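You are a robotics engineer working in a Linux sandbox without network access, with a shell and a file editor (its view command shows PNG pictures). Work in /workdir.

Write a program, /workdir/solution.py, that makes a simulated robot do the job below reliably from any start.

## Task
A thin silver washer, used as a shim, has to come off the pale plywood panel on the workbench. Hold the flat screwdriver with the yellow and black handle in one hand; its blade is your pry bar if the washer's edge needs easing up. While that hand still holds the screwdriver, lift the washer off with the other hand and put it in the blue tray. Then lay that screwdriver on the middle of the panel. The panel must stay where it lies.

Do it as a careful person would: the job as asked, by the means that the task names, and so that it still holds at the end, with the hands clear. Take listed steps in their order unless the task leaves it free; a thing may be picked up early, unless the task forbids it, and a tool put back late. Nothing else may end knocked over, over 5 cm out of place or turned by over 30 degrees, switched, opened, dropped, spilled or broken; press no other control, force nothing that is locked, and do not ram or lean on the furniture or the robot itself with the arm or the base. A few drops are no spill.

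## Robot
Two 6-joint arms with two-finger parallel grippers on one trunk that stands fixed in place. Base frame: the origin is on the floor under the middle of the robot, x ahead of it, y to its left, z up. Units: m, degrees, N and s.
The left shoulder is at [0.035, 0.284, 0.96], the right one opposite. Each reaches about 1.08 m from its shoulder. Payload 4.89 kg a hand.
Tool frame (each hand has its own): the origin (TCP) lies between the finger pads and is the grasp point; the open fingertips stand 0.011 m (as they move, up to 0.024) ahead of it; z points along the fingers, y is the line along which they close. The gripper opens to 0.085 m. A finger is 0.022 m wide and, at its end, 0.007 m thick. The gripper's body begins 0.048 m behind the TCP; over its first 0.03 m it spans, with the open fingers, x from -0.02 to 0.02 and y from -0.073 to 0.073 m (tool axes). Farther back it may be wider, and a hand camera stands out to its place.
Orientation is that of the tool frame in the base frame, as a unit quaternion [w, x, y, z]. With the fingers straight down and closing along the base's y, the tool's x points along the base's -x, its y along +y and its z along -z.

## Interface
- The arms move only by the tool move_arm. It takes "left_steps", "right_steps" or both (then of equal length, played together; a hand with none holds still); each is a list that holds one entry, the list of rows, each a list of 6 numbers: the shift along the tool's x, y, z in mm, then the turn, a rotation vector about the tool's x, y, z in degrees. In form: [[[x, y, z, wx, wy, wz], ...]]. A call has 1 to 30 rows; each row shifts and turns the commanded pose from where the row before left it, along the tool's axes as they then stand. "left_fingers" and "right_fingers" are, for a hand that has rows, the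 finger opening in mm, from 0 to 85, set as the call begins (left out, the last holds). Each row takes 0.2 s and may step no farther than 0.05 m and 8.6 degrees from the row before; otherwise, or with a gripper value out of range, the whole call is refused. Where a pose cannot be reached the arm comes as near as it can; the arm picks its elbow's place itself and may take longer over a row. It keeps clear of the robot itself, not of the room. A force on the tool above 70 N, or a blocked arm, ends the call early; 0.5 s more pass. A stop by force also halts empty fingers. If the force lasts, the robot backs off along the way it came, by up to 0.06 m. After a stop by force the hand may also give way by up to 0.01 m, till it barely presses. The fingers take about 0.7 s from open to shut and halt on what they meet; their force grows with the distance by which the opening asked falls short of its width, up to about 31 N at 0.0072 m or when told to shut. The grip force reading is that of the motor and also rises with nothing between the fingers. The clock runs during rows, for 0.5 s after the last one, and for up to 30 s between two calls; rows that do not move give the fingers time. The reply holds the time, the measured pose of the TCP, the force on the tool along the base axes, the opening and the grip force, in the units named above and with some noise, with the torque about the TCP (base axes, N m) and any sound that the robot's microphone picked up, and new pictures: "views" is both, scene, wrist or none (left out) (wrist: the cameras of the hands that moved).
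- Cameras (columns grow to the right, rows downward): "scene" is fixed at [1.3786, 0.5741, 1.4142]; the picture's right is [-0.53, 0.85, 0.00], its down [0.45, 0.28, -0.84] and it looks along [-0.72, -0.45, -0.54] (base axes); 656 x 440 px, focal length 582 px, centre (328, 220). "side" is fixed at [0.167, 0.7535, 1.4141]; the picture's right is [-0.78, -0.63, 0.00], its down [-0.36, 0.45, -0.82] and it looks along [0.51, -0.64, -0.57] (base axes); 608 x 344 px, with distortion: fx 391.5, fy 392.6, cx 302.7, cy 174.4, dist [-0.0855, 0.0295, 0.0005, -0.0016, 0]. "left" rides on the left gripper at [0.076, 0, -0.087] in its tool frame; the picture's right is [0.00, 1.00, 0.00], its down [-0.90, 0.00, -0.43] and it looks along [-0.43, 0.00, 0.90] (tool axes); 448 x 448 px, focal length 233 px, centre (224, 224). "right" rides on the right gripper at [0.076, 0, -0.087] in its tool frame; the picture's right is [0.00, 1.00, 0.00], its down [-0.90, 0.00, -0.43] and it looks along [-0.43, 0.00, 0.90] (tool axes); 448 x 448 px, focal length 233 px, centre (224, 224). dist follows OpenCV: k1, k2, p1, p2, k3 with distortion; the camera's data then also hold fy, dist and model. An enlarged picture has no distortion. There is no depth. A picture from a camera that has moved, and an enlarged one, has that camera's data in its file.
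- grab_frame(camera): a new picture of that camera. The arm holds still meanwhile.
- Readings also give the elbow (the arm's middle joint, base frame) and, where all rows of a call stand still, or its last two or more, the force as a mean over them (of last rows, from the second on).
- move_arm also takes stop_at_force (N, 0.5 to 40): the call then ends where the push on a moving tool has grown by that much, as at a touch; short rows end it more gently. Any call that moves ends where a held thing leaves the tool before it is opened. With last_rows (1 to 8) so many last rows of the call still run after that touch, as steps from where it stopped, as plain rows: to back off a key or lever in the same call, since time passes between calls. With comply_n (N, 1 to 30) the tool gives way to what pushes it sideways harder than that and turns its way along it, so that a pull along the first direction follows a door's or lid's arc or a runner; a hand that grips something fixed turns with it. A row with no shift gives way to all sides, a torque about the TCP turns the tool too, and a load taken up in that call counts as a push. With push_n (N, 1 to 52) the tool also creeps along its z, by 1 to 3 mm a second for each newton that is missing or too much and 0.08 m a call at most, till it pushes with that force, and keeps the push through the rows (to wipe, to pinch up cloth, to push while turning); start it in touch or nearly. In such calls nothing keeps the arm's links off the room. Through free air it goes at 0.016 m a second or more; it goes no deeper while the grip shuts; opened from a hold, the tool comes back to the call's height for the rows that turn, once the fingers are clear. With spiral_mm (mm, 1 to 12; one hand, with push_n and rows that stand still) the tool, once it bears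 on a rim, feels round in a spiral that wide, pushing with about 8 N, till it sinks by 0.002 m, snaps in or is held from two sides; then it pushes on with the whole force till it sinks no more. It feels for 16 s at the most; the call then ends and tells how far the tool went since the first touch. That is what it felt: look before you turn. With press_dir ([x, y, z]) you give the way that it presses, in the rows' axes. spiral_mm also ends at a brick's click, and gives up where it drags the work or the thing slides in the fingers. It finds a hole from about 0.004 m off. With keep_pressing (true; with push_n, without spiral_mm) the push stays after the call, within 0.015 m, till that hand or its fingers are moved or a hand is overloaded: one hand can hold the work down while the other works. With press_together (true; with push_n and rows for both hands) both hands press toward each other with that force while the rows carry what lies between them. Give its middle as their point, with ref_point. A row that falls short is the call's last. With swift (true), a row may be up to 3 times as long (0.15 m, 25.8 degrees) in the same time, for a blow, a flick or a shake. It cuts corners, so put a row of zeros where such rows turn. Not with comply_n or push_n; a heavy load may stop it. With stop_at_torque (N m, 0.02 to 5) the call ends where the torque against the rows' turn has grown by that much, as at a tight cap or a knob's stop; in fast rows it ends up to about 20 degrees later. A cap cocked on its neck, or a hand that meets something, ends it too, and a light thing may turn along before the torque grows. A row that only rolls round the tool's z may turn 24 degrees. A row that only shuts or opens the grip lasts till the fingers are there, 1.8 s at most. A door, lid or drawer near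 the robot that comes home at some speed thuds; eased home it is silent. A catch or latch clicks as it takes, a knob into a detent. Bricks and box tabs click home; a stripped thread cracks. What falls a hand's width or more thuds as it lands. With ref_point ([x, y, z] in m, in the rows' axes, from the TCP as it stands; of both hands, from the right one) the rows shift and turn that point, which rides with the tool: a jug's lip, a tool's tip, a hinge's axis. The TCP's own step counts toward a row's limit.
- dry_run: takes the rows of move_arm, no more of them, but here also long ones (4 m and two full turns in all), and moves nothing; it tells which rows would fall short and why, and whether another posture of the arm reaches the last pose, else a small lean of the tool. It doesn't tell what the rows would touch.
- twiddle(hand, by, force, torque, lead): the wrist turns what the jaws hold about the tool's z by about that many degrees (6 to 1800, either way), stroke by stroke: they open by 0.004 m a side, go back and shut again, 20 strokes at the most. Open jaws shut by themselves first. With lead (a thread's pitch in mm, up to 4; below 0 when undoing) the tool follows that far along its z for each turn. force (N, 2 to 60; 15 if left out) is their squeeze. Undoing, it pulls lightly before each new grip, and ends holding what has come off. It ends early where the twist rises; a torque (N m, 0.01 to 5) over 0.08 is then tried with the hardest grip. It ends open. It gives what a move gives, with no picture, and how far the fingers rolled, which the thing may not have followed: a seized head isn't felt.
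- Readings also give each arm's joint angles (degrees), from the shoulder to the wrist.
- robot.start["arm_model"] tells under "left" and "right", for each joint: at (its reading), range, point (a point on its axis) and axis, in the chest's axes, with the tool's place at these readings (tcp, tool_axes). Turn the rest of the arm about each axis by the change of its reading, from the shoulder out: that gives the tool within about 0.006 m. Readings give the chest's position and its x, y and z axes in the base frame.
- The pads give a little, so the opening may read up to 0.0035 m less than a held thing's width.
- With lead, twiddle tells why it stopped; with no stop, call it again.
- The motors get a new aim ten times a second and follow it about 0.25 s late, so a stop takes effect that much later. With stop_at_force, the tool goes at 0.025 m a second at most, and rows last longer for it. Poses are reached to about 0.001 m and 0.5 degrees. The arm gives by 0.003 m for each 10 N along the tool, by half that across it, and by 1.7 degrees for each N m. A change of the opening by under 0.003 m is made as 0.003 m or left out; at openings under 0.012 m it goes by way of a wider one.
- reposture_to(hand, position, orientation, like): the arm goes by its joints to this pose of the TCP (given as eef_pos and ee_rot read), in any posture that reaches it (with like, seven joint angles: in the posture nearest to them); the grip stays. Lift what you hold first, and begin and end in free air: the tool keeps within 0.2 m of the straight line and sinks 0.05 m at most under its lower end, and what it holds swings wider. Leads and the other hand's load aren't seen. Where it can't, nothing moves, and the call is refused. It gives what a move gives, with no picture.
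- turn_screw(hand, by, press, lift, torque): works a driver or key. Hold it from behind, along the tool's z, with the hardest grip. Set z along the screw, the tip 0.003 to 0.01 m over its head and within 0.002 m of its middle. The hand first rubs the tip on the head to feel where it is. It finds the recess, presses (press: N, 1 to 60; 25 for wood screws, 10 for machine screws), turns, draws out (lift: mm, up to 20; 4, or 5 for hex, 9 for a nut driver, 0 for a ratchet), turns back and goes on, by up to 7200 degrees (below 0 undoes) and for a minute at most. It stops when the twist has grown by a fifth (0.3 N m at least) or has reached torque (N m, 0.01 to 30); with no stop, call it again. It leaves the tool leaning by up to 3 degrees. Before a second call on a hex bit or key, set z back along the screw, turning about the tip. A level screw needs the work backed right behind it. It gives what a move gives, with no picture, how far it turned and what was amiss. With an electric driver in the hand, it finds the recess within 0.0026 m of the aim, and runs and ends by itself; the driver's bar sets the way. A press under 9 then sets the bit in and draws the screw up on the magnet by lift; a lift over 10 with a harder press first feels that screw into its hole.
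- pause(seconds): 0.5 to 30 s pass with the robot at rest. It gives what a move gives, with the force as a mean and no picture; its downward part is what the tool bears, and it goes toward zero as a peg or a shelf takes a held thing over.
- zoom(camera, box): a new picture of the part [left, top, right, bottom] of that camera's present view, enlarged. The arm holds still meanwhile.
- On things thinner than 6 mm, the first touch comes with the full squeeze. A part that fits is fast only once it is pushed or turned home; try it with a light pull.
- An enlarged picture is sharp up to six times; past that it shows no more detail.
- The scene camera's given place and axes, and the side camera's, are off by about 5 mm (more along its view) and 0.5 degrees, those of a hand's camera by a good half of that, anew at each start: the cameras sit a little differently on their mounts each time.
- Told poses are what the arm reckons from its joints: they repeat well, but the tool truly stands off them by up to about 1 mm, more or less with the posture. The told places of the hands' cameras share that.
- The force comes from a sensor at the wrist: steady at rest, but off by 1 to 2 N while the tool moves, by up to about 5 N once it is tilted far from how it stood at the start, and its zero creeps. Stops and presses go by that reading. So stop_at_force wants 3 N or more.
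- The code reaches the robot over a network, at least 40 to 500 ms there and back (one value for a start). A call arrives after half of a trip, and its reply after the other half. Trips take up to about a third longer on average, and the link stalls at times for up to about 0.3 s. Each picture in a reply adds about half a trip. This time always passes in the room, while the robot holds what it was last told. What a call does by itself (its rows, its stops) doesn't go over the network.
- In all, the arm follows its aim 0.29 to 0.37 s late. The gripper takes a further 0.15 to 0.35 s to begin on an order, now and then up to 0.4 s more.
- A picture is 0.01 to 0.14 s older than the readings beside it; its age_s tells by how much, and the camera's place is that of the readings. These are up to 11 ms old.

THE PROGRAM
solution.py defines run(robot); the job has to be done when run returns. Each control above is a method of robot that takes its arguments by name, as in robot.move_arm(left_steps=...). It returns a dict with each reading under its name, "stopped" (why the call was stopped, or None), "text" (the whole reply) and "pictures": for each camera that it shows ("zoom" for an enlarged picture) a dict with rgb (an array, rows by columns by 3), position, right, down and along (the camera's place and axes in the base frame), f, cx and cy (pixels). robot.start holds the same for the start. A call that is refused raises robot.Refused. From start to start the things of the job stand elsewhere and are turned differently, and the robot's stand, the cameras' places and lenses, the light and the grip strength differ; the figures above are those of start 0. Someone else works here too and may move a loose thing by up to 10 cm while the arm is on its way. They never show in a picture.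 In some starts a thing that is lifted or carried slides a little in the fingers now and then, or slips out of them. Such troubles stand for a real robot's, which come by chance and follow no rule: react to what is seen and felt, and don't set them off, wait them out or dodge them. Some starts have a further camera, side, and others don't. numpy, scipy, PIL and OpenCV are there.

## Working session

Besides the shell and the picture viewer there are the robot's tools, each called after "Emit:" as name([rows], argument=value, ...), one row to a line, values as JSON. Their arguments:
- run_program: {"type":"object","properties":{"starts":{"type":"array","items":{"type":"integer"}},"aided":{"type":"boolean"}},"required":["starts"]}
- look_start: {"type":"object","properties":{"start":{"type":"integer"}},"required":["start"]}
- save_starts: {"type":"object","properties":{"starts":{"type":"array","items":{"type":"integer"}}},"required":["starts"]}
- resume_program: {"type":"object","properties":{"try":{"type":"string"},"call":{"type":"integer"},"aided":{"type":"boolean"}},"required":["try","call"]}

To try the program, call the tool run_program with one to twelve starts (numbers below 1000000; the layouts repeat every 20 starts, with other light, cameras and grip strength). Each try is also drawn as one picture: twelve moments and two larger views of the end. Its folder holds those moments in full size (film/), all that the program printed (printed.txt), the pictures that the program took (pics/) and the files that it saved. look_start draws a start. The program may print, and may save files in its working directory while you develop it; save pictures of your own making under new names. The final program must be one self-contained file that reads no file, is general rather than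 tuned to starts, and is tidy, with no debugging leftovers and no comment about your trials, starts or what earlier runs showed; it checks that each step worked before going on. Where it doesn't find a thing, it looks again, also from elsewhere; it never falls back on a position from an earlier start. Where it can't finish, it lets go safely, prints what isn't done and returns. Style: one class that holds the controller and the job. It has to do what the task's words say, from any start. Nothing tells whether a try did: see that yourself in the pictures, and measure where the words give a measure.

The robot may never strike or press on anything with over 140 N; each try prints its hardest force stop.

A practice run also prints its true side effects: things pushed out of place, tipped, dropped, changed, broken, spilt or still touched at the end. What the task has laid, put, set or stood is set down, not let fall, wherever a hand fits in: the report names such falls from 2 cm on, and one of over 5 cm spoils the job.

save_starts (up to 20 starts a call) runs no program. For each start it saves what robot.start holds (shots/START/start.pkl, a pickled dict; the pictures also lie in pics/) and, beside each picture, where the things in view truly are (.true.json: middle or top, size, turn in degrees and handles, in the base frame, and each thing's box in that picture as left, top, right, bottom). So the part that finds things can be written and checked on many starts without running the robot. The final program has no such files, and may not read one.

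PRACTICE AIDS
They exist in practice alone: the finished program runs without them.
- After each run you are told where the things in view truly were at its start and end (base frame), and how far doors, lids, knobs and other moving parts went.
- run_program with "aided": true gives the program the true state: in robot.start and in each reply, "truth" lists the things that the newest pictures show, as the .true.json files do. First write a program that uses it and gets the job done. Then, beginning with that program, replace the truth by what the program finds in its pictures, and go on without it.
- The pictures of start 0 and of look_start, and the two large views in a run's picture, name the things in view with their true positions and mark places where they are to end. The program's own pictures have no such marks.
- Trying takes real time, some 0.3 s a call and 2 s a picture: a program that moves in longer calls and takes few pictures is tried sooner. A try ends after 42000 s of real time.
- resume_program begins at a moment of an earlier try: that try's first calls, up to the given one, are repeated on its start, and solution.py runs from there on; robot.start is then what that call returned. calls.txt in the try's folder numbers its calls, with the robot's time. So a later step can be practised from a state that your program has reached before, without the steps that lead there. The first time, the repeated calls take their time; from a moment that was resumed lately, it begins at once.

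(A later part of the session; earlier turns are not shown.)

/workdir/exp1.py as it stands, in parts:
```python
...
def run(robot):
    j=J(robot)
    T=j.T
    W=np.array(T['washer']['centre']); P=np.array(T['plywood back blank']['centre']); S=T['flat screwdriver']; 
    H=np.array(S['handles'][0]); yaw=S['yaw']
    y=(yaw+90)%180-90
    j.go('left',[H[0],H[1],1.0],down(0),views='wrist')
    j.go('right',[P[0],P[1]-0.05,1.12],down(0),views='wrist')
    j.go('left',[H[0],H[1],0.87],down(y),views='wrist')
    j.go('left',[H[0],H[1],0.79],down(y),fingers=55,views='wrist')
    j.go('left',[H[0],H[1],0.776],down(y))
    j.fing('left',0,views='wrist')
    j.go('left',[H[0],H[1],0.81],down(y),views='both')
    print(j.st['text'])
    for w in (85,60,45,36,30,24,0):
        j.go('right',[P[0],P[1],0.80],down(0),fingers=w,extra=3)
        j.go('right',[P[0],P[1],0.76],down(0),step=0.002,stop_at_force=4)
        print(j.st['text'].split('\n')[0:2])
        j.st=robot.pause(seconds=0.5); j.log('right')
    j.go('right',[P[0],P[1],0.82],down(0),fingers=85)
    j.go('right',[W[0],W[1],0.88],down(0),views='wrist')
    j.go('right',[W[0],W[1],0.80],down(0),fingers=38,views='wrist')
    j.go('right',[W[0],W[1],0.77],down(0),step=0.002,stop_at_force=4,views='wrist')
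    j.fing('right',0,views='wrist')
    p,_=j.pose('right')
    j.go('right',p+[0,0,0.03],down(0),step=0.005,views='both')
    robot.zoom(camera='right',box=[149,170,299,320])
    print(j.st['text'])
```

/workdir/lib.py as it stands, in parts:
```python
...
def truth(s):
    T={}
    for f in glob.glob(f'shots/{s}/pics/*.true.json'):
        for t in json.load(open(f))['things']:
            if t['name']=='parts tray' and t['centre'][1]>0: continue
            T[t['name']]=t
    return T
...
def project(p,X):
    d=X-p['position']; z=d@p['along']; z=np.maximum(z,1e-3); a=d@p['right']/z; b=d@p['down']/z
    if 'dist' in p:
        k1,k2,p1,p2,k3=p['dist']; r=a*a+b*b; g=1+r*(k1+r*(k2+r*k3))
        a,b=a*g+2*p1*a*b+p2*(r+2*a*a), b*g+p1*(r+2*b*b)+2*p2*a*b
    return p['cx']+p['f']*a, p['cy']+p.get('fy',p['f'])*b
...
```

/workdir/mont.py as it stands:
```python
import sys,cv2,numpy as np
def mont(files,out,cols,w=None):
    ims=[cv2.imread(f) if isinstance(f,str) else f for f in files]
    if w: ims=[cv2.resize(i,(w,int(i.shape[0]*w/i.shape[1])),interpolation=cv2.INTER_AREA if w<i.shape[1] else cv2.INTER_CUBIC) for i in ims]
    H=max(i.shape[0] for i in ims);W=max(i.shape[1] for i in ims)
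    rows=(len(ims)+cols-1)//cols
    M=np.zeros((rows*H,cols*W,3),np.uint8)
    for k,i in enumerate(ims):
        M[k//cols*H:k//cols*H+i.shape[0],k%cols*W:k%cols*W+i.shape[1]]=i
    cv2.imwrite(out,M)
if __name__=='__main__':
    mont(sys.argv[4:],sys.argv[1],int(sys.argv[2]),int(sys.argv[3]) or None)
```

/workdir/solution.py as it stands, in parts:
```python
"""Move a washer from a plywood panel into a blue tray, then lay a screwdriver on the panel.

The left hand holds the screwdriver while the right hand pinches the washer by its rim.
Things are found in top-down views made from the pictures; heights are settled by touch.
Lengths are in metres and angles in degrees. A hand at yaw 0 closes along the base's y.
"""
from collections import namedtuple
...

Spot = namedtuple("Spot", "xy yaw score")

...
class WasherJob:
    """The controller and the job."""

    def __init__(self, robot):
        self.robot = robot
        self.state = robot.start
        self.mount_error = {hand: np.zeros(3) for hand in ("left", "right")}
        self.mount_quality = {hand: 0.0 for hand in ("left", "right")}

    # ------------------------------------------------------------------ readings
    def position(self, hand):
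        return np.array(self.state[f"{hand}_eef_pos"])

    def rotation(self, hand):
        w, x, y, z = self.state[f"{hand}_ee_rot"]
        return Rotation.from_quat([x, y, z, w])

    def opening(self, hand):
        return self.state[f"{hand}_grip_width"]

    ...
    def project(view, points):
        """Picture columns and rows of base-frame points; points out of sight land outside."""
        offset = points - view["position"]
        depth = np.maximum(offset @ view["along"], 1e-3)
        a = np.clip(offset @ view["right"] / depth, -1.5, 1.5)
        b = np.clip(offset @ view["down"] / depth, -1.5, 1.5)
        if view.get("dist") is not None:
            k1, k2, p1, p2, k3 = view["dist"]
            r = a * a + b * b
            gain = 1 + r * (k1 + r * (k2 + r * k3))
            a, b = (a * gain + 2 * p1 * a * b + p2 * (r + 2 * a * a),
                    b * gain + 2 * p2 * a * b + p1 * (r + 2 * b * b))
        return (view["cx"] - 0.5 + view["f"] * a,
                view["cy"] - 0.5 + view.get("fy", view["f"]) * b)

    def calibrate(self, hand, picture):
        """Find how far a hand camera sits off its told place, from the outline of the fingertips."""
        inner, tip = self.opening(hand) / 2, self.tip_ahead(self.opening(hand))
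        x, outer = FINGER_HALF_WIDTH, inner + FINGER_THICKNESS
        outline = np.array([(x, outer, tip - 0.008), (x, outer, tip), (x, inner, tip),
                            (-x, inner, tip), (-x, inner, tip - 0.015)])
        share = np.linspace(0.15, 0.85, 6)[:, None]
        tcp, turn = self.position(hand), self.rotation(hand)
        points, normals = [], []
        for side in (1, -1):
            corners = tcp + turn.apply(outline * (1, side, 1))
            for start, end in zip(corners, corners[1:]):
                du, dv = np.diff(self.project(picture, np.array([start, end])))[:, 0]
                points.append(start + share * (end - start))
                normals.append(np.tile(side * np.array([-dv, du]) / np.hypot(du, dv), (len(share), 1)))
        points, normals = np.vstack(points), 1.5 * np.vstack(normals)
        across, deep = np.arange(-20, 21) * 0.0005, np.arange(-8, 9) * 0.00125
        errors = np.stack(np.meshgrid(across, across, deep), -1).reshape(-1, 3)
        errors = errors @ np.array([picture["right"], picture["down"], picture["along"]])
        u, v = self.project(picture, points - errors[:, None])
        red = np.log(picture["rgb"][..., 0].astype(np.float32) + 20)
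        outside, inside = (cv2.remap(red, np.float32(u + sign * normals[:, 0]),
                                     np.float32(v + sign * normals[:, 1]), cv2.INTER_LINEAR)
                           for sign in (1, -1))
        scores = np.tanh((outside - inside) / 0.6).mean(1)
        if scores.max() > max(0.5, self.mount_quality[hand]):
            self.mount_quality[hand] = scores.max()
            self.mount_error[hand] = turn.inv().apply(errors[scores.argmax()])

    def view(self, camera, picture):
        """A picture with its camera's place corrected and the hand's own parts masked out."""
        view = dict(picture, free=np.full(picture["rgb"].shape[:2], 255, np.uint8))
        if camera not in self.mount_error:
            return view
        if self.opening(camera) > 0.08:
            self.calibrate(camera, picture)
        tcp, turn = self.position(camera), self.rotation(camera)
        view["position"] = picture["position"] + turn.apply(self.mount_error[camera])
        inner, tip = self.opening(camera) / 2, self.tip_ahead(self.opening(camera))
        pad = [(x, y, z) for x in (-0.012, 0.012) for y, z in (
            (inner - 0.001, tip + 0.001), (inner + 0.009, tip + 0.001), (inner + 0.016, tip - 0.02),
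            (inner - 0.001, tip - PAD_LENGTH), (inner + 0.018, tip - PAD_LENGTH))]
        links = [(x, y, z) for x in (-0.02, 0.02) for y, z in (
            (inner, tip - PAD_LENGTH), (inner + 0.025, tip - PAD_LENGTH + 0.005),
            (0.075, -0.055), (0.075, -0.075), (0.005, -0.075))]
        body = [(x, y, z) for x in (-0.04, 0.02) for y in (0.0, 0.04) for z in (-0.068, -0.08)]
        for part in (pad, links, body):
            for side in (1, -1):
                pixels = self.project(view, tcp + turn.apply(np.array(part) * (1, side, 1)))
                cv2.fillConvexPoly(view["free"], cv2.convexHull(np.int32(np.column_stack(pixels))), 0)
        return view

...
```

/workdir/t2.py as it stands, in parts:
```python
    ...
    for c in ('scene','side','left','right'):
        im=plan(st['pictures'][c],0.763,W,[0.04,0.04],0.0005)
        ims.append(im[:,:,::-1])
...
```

View /workdir/v/a.png

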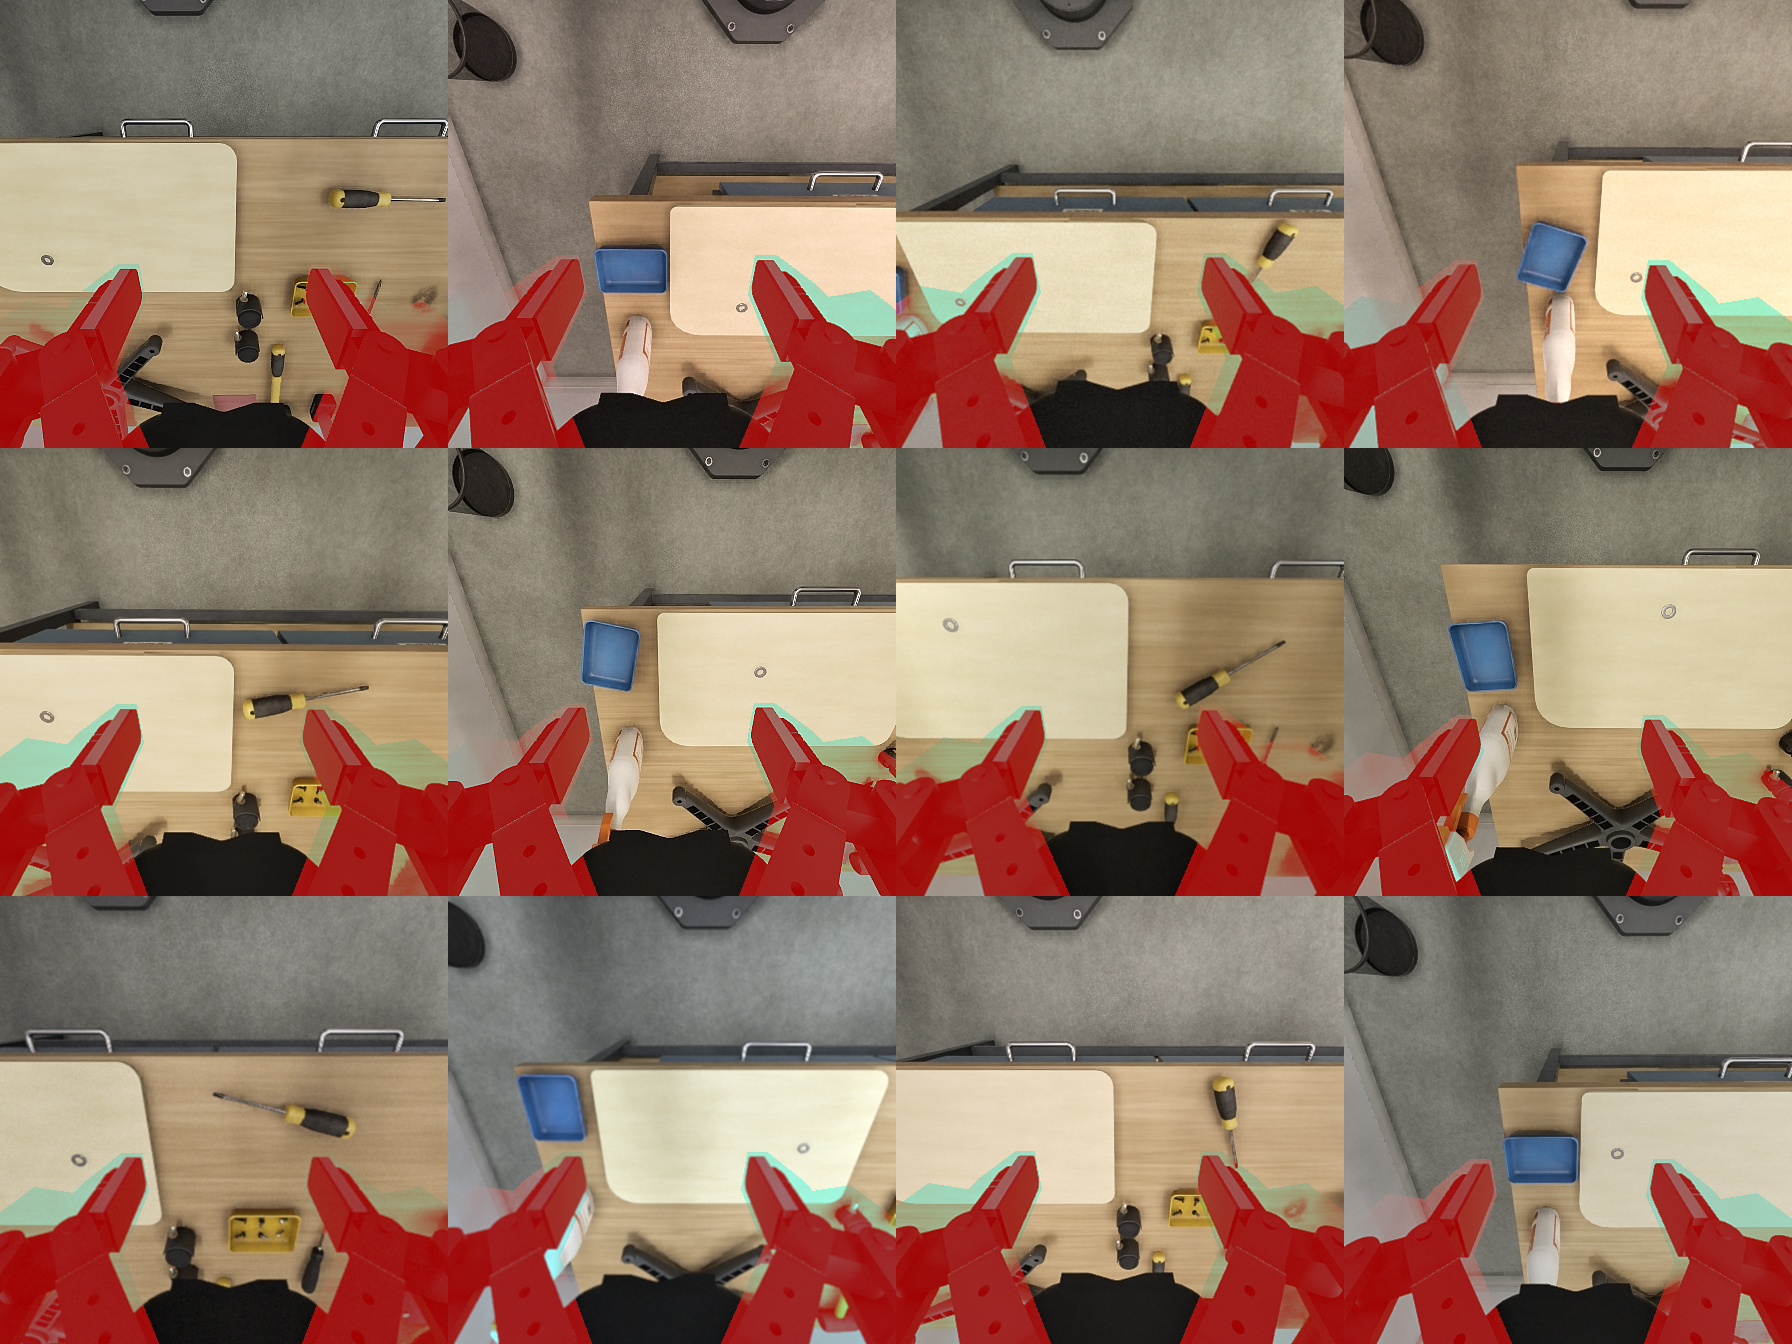

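```bash
cd /workdir; cat > core.py <<'E'
"""Move a washer from a plywood panel into a blue tray, then lay a screwdriver on the panel.

The left hand holds the screwdriver while the right hand pinches the washer by its rim.
Things are found in top-down views made from the pictures; heights are settled by touch.
Lengths are in metres and angles in degrees. A hand at yaw 0 closes along the base's y.
"""
from collections import namedtuple

import cv2
import numpy as np
from scipy.spatial.transform import Rotation

Spot = namedtuple("Spot", "xy yaw score")

DRIVER_HAND, WASHER_HAND = HANDS = ("left", "right")
ATTEMPTS = 6

# The gripper.
FINGERS_DOWN = Rotation.from_quat([0, 1, 0, 0])
WIDE_OPEN = 0.085
OPENINGS = (0.0, 0.024, 0.036, 0.045, 0.060, WIDE_OPEN)
TIP_AHEAD = (0.0236, 0.0238, 0.0228, 0.0217, 0.0186, 0.0106)
FINGER_HALF_WIDTH, FINGER_THICKNESS, PAD_LENGTH = 0.011, 0.007, 0.037

# The things.
PANEL_HALF, PANEL_THICKNESS = (0.265, 0.155), 0.011
TRAY_HALF, TRAY_HEIGHT, TRAY_FLOOR = (0.065, 0.050), 0.026, 0.002
WASHER_RADIUS, WASHER_THICKNESS = 0.012, 0.0025
HANDLE_LENGTH, HANDLE_WIDTH, HANDLE_BEHIND_MIDDLE = 0.107, 0.033, 0.060

# How they look from above, as patches along their length: (cue, weight, from, to, half width).
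# With a sixth number only a rim of that width counts.
HANDLE_SHAPE = (
    ("yellow", 0.2, -0.105, -0.092, 0.012),
    ("dark", 0.3, -0.087, -0.026, 0.013),
    ("yellow", 0.2, -0.021, -0.002, 0.011),
    ("foreign", -0.3, -0.122, 0.014, 0.031, 0.009),
)
SHAPES = {
    "handle": HANDLE_SHAPE,
    "screwdriver": HANDLE_SHAPE + (
        ("thin", 0.3, 0.008, 0.100, 0.0025),
        ("thin", -0.2, 0.008, 0.115, 0.016, 0.007),
        ("yellow", -0.4, 0.012, 0.100, 0.012),
    ),
    "tray": (
        ("blue", 0.5, -0.063, 0.063, 0.048, 0.015),
        ("blue", -0.5, -0.080, 0.080, 0.065, 0.013),
    ),
    "panel": (
        ("pale", 0.5, -0.263, 0.263, 0.153, 0.014),
        ("pale", -0.5, -0.281, 0.281, 0.171, 0.014),
    ),
}
OUTLINE_HEIGHT = {"screwdriver": 0.024, "tray": TRAY_HEIGHT, "panel": PANEL_THICKNESS,
                  "washer": WASHER_THICKNESS / 2}
GOOD_SCORE = {"screwdriver": 0.6, "tray": 0.4, "panel": 0.55, "washer": 5.0}

# The space in front of the robot that is searched.
WORK_AREA_MIDDLE, WORK_AREA_HALF = (0.72, 0.10), (0.33, 0.80)


class WasherJob:
    """The controller and the job."""

    def __init__(self, robot):
        self.robot = robot
        self.state = robot.start
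        self.fixed_cameras = [camera for camera in robot.start["pictures"] if camera not in HANDS]
        self.mount_error = {hand: np.zeros(3) for hand in HANDS}
        self.mount_quality = {hand: 0.0 for hand in HANDS}
        self.gripping = {hand: False for hand in HANDS}
        self.bench = None
        self.bench_felt = False
        self.places = {}
        self.blade_side = 1
        self.to_do = ["pick up the screwdriver", "put the washer in the tray",
                      "lay the screwdriver on the middle of the panel"]

    # ------------------------------------------------------------------ geometry

    @staticmethod
    def heading(yaw):
        return np.array([np.cos(np.radians(yaw)), np.sin(np.radians(yaw))])

    @staticmethod
    def about_z(yaw):
        return Rotation.from_euler("z", yaw, degrees=True)

    @staticmethod
    def tip_ahead(opening):
        """How far the fingertips stand ahead of the TCP at an opening."""
        return float(np.interp(opening, OPENINGS, TIP_AHEAD))

    def depth_inside(self, name, half, xy):
        """How far a point lies inside the outline of the panel or the tray; negative outside."""
        spot = self.places[name]
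        offset = np.asarray(xy) - spot.xy
        return min(half[0] - abs(offset @ self.heading(spot.yaw)),
                   half[1] - abs(offset @ self.heading(spot.yaw + 90)))

    def level(self, xy):
        """Height of the surface under a point: the panel, the tray's floor or wall, or the bench."""
        if "panel" in self.places and self.depth_inside("panel", PANEL_HALF, xy) > 0:
            return self.bench + PANEL_THICKNESS
        depth = self.depth_inside("tray", TRAY_HALF, xy) if "tray" in self.places else -1.0
        if depth > 0:
            return self.bench + (TRAY_FLOOR if depth > 0.005 else TRAY_HEIGHT)
        return self.bench

    # ------------------------------------------------------------------ arms

    def position(self, hand):
        return np.array(self.state[f"{hand}_eef_pos"])

    def rotation(self, hand):
        w, x, y, z = self.state[f"{hand}_ee_rot"]
        return Rotation.from_quat([x, y, z, w])

    def yaw(self, hand):
        x, y, _ = self.rotation(hand).apply([0, 1, 0])
        return np.degrees(np.arctan2(-x, y))

    def opening(self, hand):
        return self.state[f"{hand}_grip_width"]

    def holds(self, hand):
        """Whether the shut fingers stand at the width of that hand's thing."""
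        low, high = (0.021, 0.040) if hand == DRIVER_HAND else (0.016, 0.027)
        return self.gripping[hand] and low < self.opening(hand) < high

    def play(self, hand, rows, fingers=None, **options):
        options[f"{hand}_steps"] = [[[float(value) for value in row] for row in rows]]
        if fingers is not None:
            options[f"{hand}_fingers"] = 1000 * fingers
            self.gripping[hand] = fingers == 0
        self.state = self.robot.move_arm(**options)

    def rows_to(self, hand, point, yaw, lean, step):
        """Rows of a straight move; the hand turns by way of yaw 0, well inside the wrist's range."""
        start, turn, start_yaw = self.position(hand), self.rotation(hand), self.yaw(hand)
        start_lean = self.about_z(-start_yaw) * turn
        end_lean = Rotation.from_euler("y", -lean, degrees=True) * FINGERS_DOWN
        leaning = (start_lean.inv() * end_lean).as_rotvec()
        angle = np.hypot(yaw - start_yaw, np.degrees(np.linalg.norm(leaning)))
        count = int(np.ceil(max(np.linalg.norm(point - start) / step, angle / 7, 1)))
        rows = []
        for share in np.arange(1, count + 1) / count:
            goal = (self.about_z(start_yaw + share * (yaw - start_yaw)) * start_lean
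                    * Rotation.from_rotvec(share * leaning))
            rows.append([*turn.inv().apply((point - start) / count * 1000),
                         *(turn.inv() * goal).as_rotvec(degrees=True)])
            turn = goal
        return rows

    def move(self, hand, xy, z, yaw=None, lean=0.0, fingers=None, step=0.03, look=False):
        """Move the TCP in a straight line; the move ends early where a held thing is lost."""
        point = np.array([*xy, z])
        yaw = self.yaw(hand) if yaw is None else yaw
        loaded = self.holds(hand) and fingers is None
        for _ in range(8):
            rows = self.rows_to(hand, point, yaw, lean, step)
            last = len(rows) <= 28
            if last and (look or fingers is not None):
                rows += [np.zeros(6)] * 2
            self.play(hand, rows[:30], fingers, views="wrist" if look and last else "none")
            if loaded and not self.holds(hand):
                return None
            if last and np.linalg.norm(self.position(hand) - point) < 0.004:
                return self.view(hand, self.state["pictures"][hand]) if look else None
            if self.state["stopped"] and not loaded:
                break
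        raise RuntimeError(f"the {hand} hand did not get to {point.round(3)}: {self.state['stopped']}")

    def rise(self, hand, z, **options):
        """Go straight up to at least this height."""
        here = self.position(hand)
        return self.move(hand, here[:2], max(z, here[2]), **options)

    def set_fingers(self, hand, opening):
        self.play(hand, [np.zeros(6)] * 5, opening)

    def feel_down(self, hand, lowest, force=4.0):
        """Sink slowly until something is touched, at most to a height; the TCP's height there."""
        while self.position(hand)[2] > lowest + 0.0015:
            drop = min(self.position(hand)[2] - lowest, 0.06)
            count = int(np.ceil(drop / 0.002))
            shift = self.rotation(hand).inv().apply([0, 0, -1000 * drop / count])
            before = self.position(hand)[2]
            self.play(hand, [[*shift, 0, 0, 0]] * min(count, 30), stop_at_force=force)
            if self.state["stopped"] or self.position(hand)[2] > before - drop / 2:
                break
        return self.position(hand)[2]

    # ------------------------------------------------------------------ cameras

    @staticmethod
    def project(view, points):
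        """Picture columns and rows of base-frame points; points out of sight land outside."""
        offset = points - view["position"]
        depth = np.maximum(offset @ view["along"], 1e-3)
        a = np.clip(offset @ view["right"] / depth, -1.5, 1.5)
        b = np.clip(offset @ view["down"] / depth, -1.5, 1.5)
        if view.get("dist") is not None:
            k1, k2, p1, p2, k3 = view["dist"]
            r = a * a + b * b
            gain = 1 + r * (k1 + r * (k2 + r * k3))
            a, b = (a * gain + 2 * p1 * a * b + p2 * (r + 2 * a * a),
                    b * gain + 2 * p2 * a * b + p1 * (r + 2 * b * b))
        return (view["cx"] - 0.5 + view["f"] * a,
                view["cy"] - 0.5 + view.get("fy", view["f"]) * b)

    def calibrate(self, hand, picture):
        """Find how far a hand camera sits off its told place, from the outline of the fingertips."""
        inner, tip = self.opening(hand) / 2, self.tip_ahead(self.opening(hand))
        x, outer = FINGER_HALF_WIDTH, inner + FINGER_THICKNESS
        outline = np.array([(x, outer, tip - 0.008), (x, outer, tip), (x, inner, tip),
                            (-x, inner, tip), (-x, inner, tip - 0.015)])
        shares = np.linspace(0.15, 0.85, 6)[:, None]
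        tcp, turn = self.position(hand), self.rotation(hand)
        points, normals = [], []
        for side in (1, -1):
            corners = tcp + turn.apply(outline * (1, side, 1))
            for start, end in zip(corners, corners[1:]):
                du, dv = np.diff(self.project(picture, np.array([start, end])))[:, 0]
                points.append(start + shares * (end - start))
                normals += [side * np.array([-dv, du]) / np.hypot(du, dv)] * len(shares)
        points, normals = np.vstack(points), 1.5 * np.array(normals)
        across, deep = np.arange(-20, 21) * 0.0005, np.arange(-8, 9) * 0.00125
        errors = np.stack(np.meshgrid(across, across, deep), -1).reshape(-1, 3)
        errors = errors @ np.array([picture["right"], picture["down"], picture["along"]])
        u, v = self.project(picture, points - errors[:, None])
        red = np.log(picture["rgb"][..., 0].astype(np.float32) + 20)
        outside, inside = (cv2.remap(red, np.float32(u + sign * normals[:, 0]),
                                     np.float32(v + sign * normals[:, 1]), cv2.INTER_LINEAR)
                           for sign in (1, -1))
        scores = np.tanh((outside - inside) / 0.6).mean(1)
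        if scores.max() > max(0.5, self.mount_quality[hand]):
            self.mount_quality[hand] = scores.max()
            self.mount_error[hand] = turn.inv().apply(errors[scores.argmax()])

    def view(self, camera, picture):
        """A picture with its camera's place corrected and the hand's own parts masked out."""
        view = dict(picture, free=np.full(picture["rgb"].shape[:2], 255, np.uint8))
        if camera not in HANDS:
            return view
        if self.opening(camera) > WIDE_OPEN - 0.003:
            self.calibrate(camera, picture)
        tcp, turn = self.position(camera), self.rotation(camera)
        view["position"] = picture["position"] + turn.apply(self.mount_error[camera])
        inner, tip = self.opening(camera) / 2, self.tip_ahead(self.opening(camera))
        root = tip - PAD_LENGTH
        parts = (
            (0.012, ((inner - 0.001, tip + 0.001), (inner + 0.009, tip + 0.001),
                     (inner + 0.016, tip - 0.02), (inner + 0.018, root), (inner - 0.001, root))),
            (0.020, ((inner, root), (inner + 0.025, root), (0.070, -0.060), (0.070, -0.075),
                     (0.005, -0.075))),
            (0.020, ((0.0, -0.055), (0.040, -0.055), (0.040, -0.075), (0.0, -0.075))),
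        )
        for half_width, profile in parts:
            for side in (1, -1):
                corners = [(x, side * y, z) for x in (-half_width, half_width) for y, z in profile]
                pixels = np.column_stack(self.project(view, tcp + turn.apply(corners)))
                cv2.fillConvexPoly(view["free"], cv2.convexHull(np.int32(pixels.round())), 0)
        return view

    def look(self, camera):
        self.state = {**self.state, **self.robot.grab_frame(camera=camera)}
        return self.view(camera, self.state["pictures"][camera])

    def top_down(self, view, height, middle, half, cell):
        """The picture laid on a level plane: its colours, where it shows, and each cell's x and y."""
        xs, ys = (middle[i] + cell * np.arange(-round(half[i] / cell), round(half[i] / cell) + 1)
                  for i in (0, 1))
        grid = np.dstack([*np.meshgrid(xs, ys, indexing="ij"), np.full((len(xs), len(ys)), height)])
        u, v = (np.float32(pixels) for pixels in self.project(view, grid))
        rgb = cv2.remap(np.float32(view["rgb"]), u, v, cv2.INTER_LINEAR, borderMode=cv2.BORDER_REPLICATE)
        return rgb, cv2.remap(view["free"], u, v, cv2.INTER_NEAREST) > 0, grid[..., :2]

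    # ------------------------------------------------------------------ finding things

    @staticmethod
    def local_mean(values, seen, sigma):
        weight = np.float32(seen)
        return (cv2.GaussianBlur(values * weight, (0, 0), sigma)
                / (cv2.GaussianBlur(weight, (0, 0), sigma) + 1e-4))

    def bench_height(self, views):
        """The bench's height, from the level plane on which the views agree best."""
        def agreement(height):
            details = []
            for view in views:
                rgb, seen, _ = self.top_down(view, height, WORK_AREA_MIDDLE, WORK_AREA_HALF, 0.006)
                shade = np.log(rgb[..., 1] + 20)
                detail = self.local_mean(shade, seen, 1) - self.local_mean(shade, seen, 4)
                details.append(np.tanh(detail / 0.08) * seen)
            return sum((a * b).sum() for i, a in enumerate(details) for b in details[:i])

        rough = max(np.arange(0.55, 0.96, 0.015), key=agreement)
        return max(rough + np.arange(-0.012, 0.013, 0.002), key=agreement) - PANEL_THICKNESS / 2

    def cues(self, name, rgb, seen, cell):
        """The colour cues that a thing's shape is matched against, relative to the wood around."""
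        red, green, blue = np.log(np.moveaxis(rgb, -1, 0) + 8)
        if name == "tray":
            return {"blue": np.clip((blue - red - 0.3) / 0.15, -1, 1)}
        if name == "panel":
            pale = np.maximum(green, np.median(green[seen]) - 0.3)
            return {"pale": np.tanh((pale - self.local_mean(pale, seen, 0.02 / cell)) / 0.06)}
        warmth = rgb[..., 0] - rgb[..., 2]
        wood = seen & (warmth >= np.median(warmth[seen]))
        tint = 2 * green - red - blue
        yellow = np.clip((tint - np.median(tint[wood]) - 0.12) / 0.2, 0, 1)
        dark = np.clip((np.median(red[wood]) - red - 0.3) / 0.35, 0, 1) * (1 - yellow)
        around = cv2.medianBlur(np.uint8(rgb), 2 * int(0.011 / cell) + 1)
        thin = np.clip((np.abs(rgb - around).max(-1) - 8) / 20, 0, 1)
        return {"yellow": yellow, "dark": dark, "foreign": np.maximum(yellow, dark), "thin": thin}

    def stencils(self, name, yaw, cell):
        """One weight image for each cue of a thing's shape, turned by yaw."""
        reach = int(max(np.hypot(max(-part[2], part[3]), part[4]) for part in SHAPES[name]) / cell) + 1
        x, y = np.mgrid[-reach:reach + 1, -reach:reach + 1] * cell
        cos, sin = self.heading(yaw)
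        along, across = x * cos + y * sin, np.abs(y * cos - x * sin)
        stencils = {}
        for cue, weight, start, end, half_width, *rim in SHAPES[name]:
            depth = np.minimum(np.minimum(along - start, end - along), half_width - across)
            if rim:
                depth = np.minimum(depth, rim[0] - depth)
            patch = np.clip(depth / cell + 0.5, 0, 1)
            stencils[cue] = stencils.get(cue, 0) + np.float32(weight * patch / patch.sum())
        return stencils

    def match(self, name, view, height, middle, half, cell, yaws, count=1):
        """The best few fits of a shape that lie well apart, within half of the given middle."""
        margin = len(next(iter(self.stencils(name, 0, cell).values()))) // 2
        rgb, seen, grid = self.top_down(view, height, middle, np.add(half, margin * cell), cell)
        if not seen.any():
            return []
        cues = {cue: np.float32(image * seen) for cue, image in self.cues(name, rgb, seen, cell).items()}
        scores = np.array([sum(cv2.matchTemplate(cues[cue], stencil, cv2.TM_CCORR)
                               for cue, stencil in self.stencils(name, yaw, cell).items())
                           for yaw in yaws])
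        grid = grid[margin:-margin, margin:-margin]
        spots = []
        for _ in range(count):
            turn, row, column = np.unravel_index(scores.argmax(), scores.shape)
            spots.append(Spot(grid[row, column], float(yaws[turn]), float(scores.max())))
            scores[:, np.linalg.norm(grid - spots[-1].xy, axis=-1) < 0.05] = -1
        return spots

    def match_washer(self, view, height, middle, half):
        """The disc that best stands out from its surroundings all round, be it bright or dark."""
        cell, reach, sectors = 0.001, 21, 12
        rgb, seen, grid = self.top_down(view, height, middle, np.add(half, reach * cell), cell)
        lab = cv2.cvtColor(rgb / 255, cv2.COLOR_RGB2Lab) * np.float32((1, 1.5, 1.5))
        x, y = np.mgrid[-reach:reach + 1, -reach:reach + 1] * cell
        beyond_rim = np.hypot(x, y) - WASHER_RADIUS
        sector = np.floor(np.arctan2(y, x) / (2 * np.pi) * sectors + 0.5) % sectors
        steps, clutter = [], []
        for index in range(sectors):
            zones = [np.float32((sector == index) & (beyond_rim >= low) & (beyond_rim < high))
                     for low, high in ((-0.0045, -0.0005), (0.001, 0.0045), (0.005, 0.009))]
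            ring, near, far = (cv2.filter2D(lab, -1, zone / zone.sum()) for zone in zones)
            shown = cv2.filter2D(np.float32(~seen), -1, zones[0] + zones[1]) < 0.5
            steps.append(np.linalg.norm(ring - near, axis=-1) * shown)
            clutter.append(np.linalg.norm(near - far, axis=-1) * shown)
        scores = np.sort(steps, axis=0)[1:4].mean(0) - np.median(clutter, axis=0)
        scores = cv2.GaussianBlur(scores, (0, 0), 1)[reach:-reach, reach:-reach]
        _, score, _, (column, row) = cv2.minMaxLoc(scores)
        return Spot(grid[row + reach, column + reach], 0.0, score)

    def best_fit(self, name, view, level, middle, half):
        """The likeliest place in one view of a thing that lies on a level, good or not."""
        height = level + OUTLINE_HEIGHT[name]
        if name == "washer":
            return self.match_washer(view, height, middle, half)
        if name == "screwdriver":
            cell, step = 0.004, 6
            rough = self.match("handle", view, height, middle, half, cell, np.arange(0, 360, step), 3)
            rough += [Spot(spot.xy - HANDLE_LENGTH * self.heading(spot.yaw), spot.yaw + 180, spot.score)
                      for spot in rough]
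        else:
            cell, step = (0.008, 3) if name == "panel" else (0.004, 6)
            rough = self.match(name, view, height, middle, half, cell, np.arange(0, 180, step))
        fine = [fit for spot in rough if spot.score > GOOD_SCORE[name] / 2
                for fit in self.match(name, view, height, spot.xy, (4 * cell, 4 * cell), cell / 3,
                                      spot.yaw + np.linspace(-1.5 * step, 1.5 * step, 19))]
        return max(fine, key=lambda spot: spot.score, default=Spot(np.array(middle), 0.0, 0.0))

    def find(self, name, view, middle=WORK_AREA_MIDDLE, half=WORK_AREA_HALF):
        """Look for a thing in one view; note and return its place, or return None."""
        lies_on_things = name in ("washer", "screwdriver")
        level = self.level(middle) if lies_on_things else self.bench
        spot = self.best_fit(name, view, level, middle, half)
        if lies_on_things and spot.score > GOOD_SCORE[name] / 2 and self.level_under(name, spot) != level:
            spot = self.best_fit(name, view, self.level_under(name, spot), spot.xy, (0.025, 0.025))
        if spot.score < GOOD_SCORE[name]:
            return None
        self.places[name] = spot
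        return spot

    def handle_of(self, screwdriver):
        return screwdriver.xy - HANDLE_BEHIND_MIDDLE * self.heading(screwdriver.yaw)

    def level_under(self, name, spot):
        return self.level(self.handle_of(spot) if name == "screwdriver" else spot.xy)

    def find_washer(self, view):
        """Look on the panel, and around it only once the fingers have been at the washer."""
        panel = self.places["panel"]
        along, across = np.abs(self.heading(panel.yaw)), np.abs(self.heading(panel.yaw + 90))
        half = PANEL_HALF[0] * along + PANEL_HALF[1] * across
        spot = self.find("washer", view, panel.xy, half)
        if spot is None and self.washer_touched:
            spot = self.find("washer", view, self.places["washer"].xy, (0.2, 0.2))
        return spot
E
cat > t3.py <<'E'
from lib import *
import sys,time,core as S
class Fake: pass
ims=[]
for s in range(int(sys.argv[1]),int(sys.argv[2])):
    r=Fake(); r.start=start(s); T=truth(s); j=S.WasherJob(r); j.bench=0.75
    V={c:j.view(c,p) for c,p in r.start['pictures'].items()}
    out=f'{s:2}'
    for c,v in V.items():
        t0=time.time()
        sp=j.best_fit('screwdriver',v,0.75,S.WORK_AREA_MIDDLE,S.WORK_AREA_HALF); t=T['flat screwdriver']
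        e=(sp.xy-t['centre'][:2])*1000; ey=(sp.yaw-t['yaw']+180)%360-180
        out+=f' | {c:5} {e[0]:5.0f} {e[1]:5.0f} {ey:5.0f} s={sp.score:4.2f}'
    print(out,round(time.time()-t0,1))
E
(python3 t3.py 0 10 > o1 & python3 t3.py 10 20 > o2; wait; cat o1 o2)
```

```text
 0 | scene    20     3    -2 s=0.68 | right    19  -373   -88 s=0.00 | left     -8    -6     1 s=0.86 | side     -6     3     4 s=0.77 1.0
 1 | scene    -7    10    -1 s=0.80 | right   -40  -382    14 s=0.00 | left   -111    15  -175 s=0.63 | side      4   -23    -4 s=0.63 0.9
 2 | scene     6    -6     0 s=0.86 | right    38  -273  -101 s=0.00 | left    -12    -7     2 s=0.82 | side     10     5    -2 s=0.75 0.7
 3 | scene    25    -4    -2 s=0.80 | right    10  -336  -125 s=0.00 | left     -7    -7     2 s=0.74 | side      6    12    -2 s=0.73 1.0
 4 | scene     9    -2     2 s=0.91 | right    41  -354   104 s=0.00 | left     -6     3    -2 s=0.86 | side     12    -2     2 s=0.64 1.0
 5 | scene   -14     3    -1 s=0.83 | right     2  -377   -21 s=0.00 | left     -3    -8    -1 s=0.76 | side      4   -12    -3 s=0.74 1.0
 6 | scene     2   -19     2 s=0.60 | right   -33  -365    98 s=0.00 | left    258   -41    10 s=0.37 | side     14    10     0 s=0.81 0.8
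 7 | scene    -0    -4    -6 s=0.74 | right   -19  -323   -35 s=0.00 | left     -2    -6     0 s=0.65 | side      5     9    -1 s=0.78 1.0
 8 | scene    -8   -10    -1 s=0.82 | right     1  -295   -60 s=0.00 | left     -6    -6     0 s=0.83 | side     12   -16    -2 s=0.71 0.9
 9 | scene    16     2    -1 s=0.66 | right   -80  -508   104 s=0.00 | left     -5     4    -3 s=0.79 | side     12   -11     2 s=0.68 0.6
10 | scene    -0    -7     2 s=0.81 | right   -80  -355    64 s=0.00 | left    -11    -6    -3 s=0.87 | side      8   -11     0 s=0.71 0.7
11 | scene     3     7     0 s=0.86 | right   -25  -250    -1 s=0.00 | left   -114    -8  -171 s=0.40 | side     -4    -1    -2 s=0.75 0.9
12 | scene     4   -25     2 s=0.71 | right    35  -438   130 s=0.00 | left     -1    -2     0 s=0.83 | side     20     3     4 s=0.65 1.0
13 | scene     9     0     1 s=0.77 | right   110  -229    56 s=0.00 | left     -5    -1    -2 s=0.88 | side     -0     8     0 s=0.68 0.9
14 | scene    28     1     4 s=0.70 | right    65  -363   106 s=0.00 | left     -4    -0    -2 s=0.75 | side     16    -8     0 s=0.59 0.9
15 | scene    -7     0     0 s=0.77 | right    32  -364    42 s=0.00 | left    -11   -13    -3 s=0.70 | side     -1    11    -1 s=0.82 0.7
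16 | scene    -8    -1     0 s=0.61 | right   -45  -380    86 s=0.00 | left    -14    -3    -8 s=0.66 | side     -2    -0    -1 s=0.48 0.9
17 | scene     8   -16    -3 s=0.77 | right    16  -413   -18 s=0.00 | left     -2   -11    -2 s=0.79 | side     -2    11     1 s=0.68 0.7
18 | scene    -1    14     2 s=0.68 | right    16  -377    67 s=0.00 | left     -8    -8    -2 s=0.58 | side      9    -7     0 s=0.62 0.9
19 | scene     8    19     2 s=0.71 | right   -60  -497   146 s=0.00 | left    -60  -497   146 s=0.00 | side     20    -2     1 s=0.72 0.8
```

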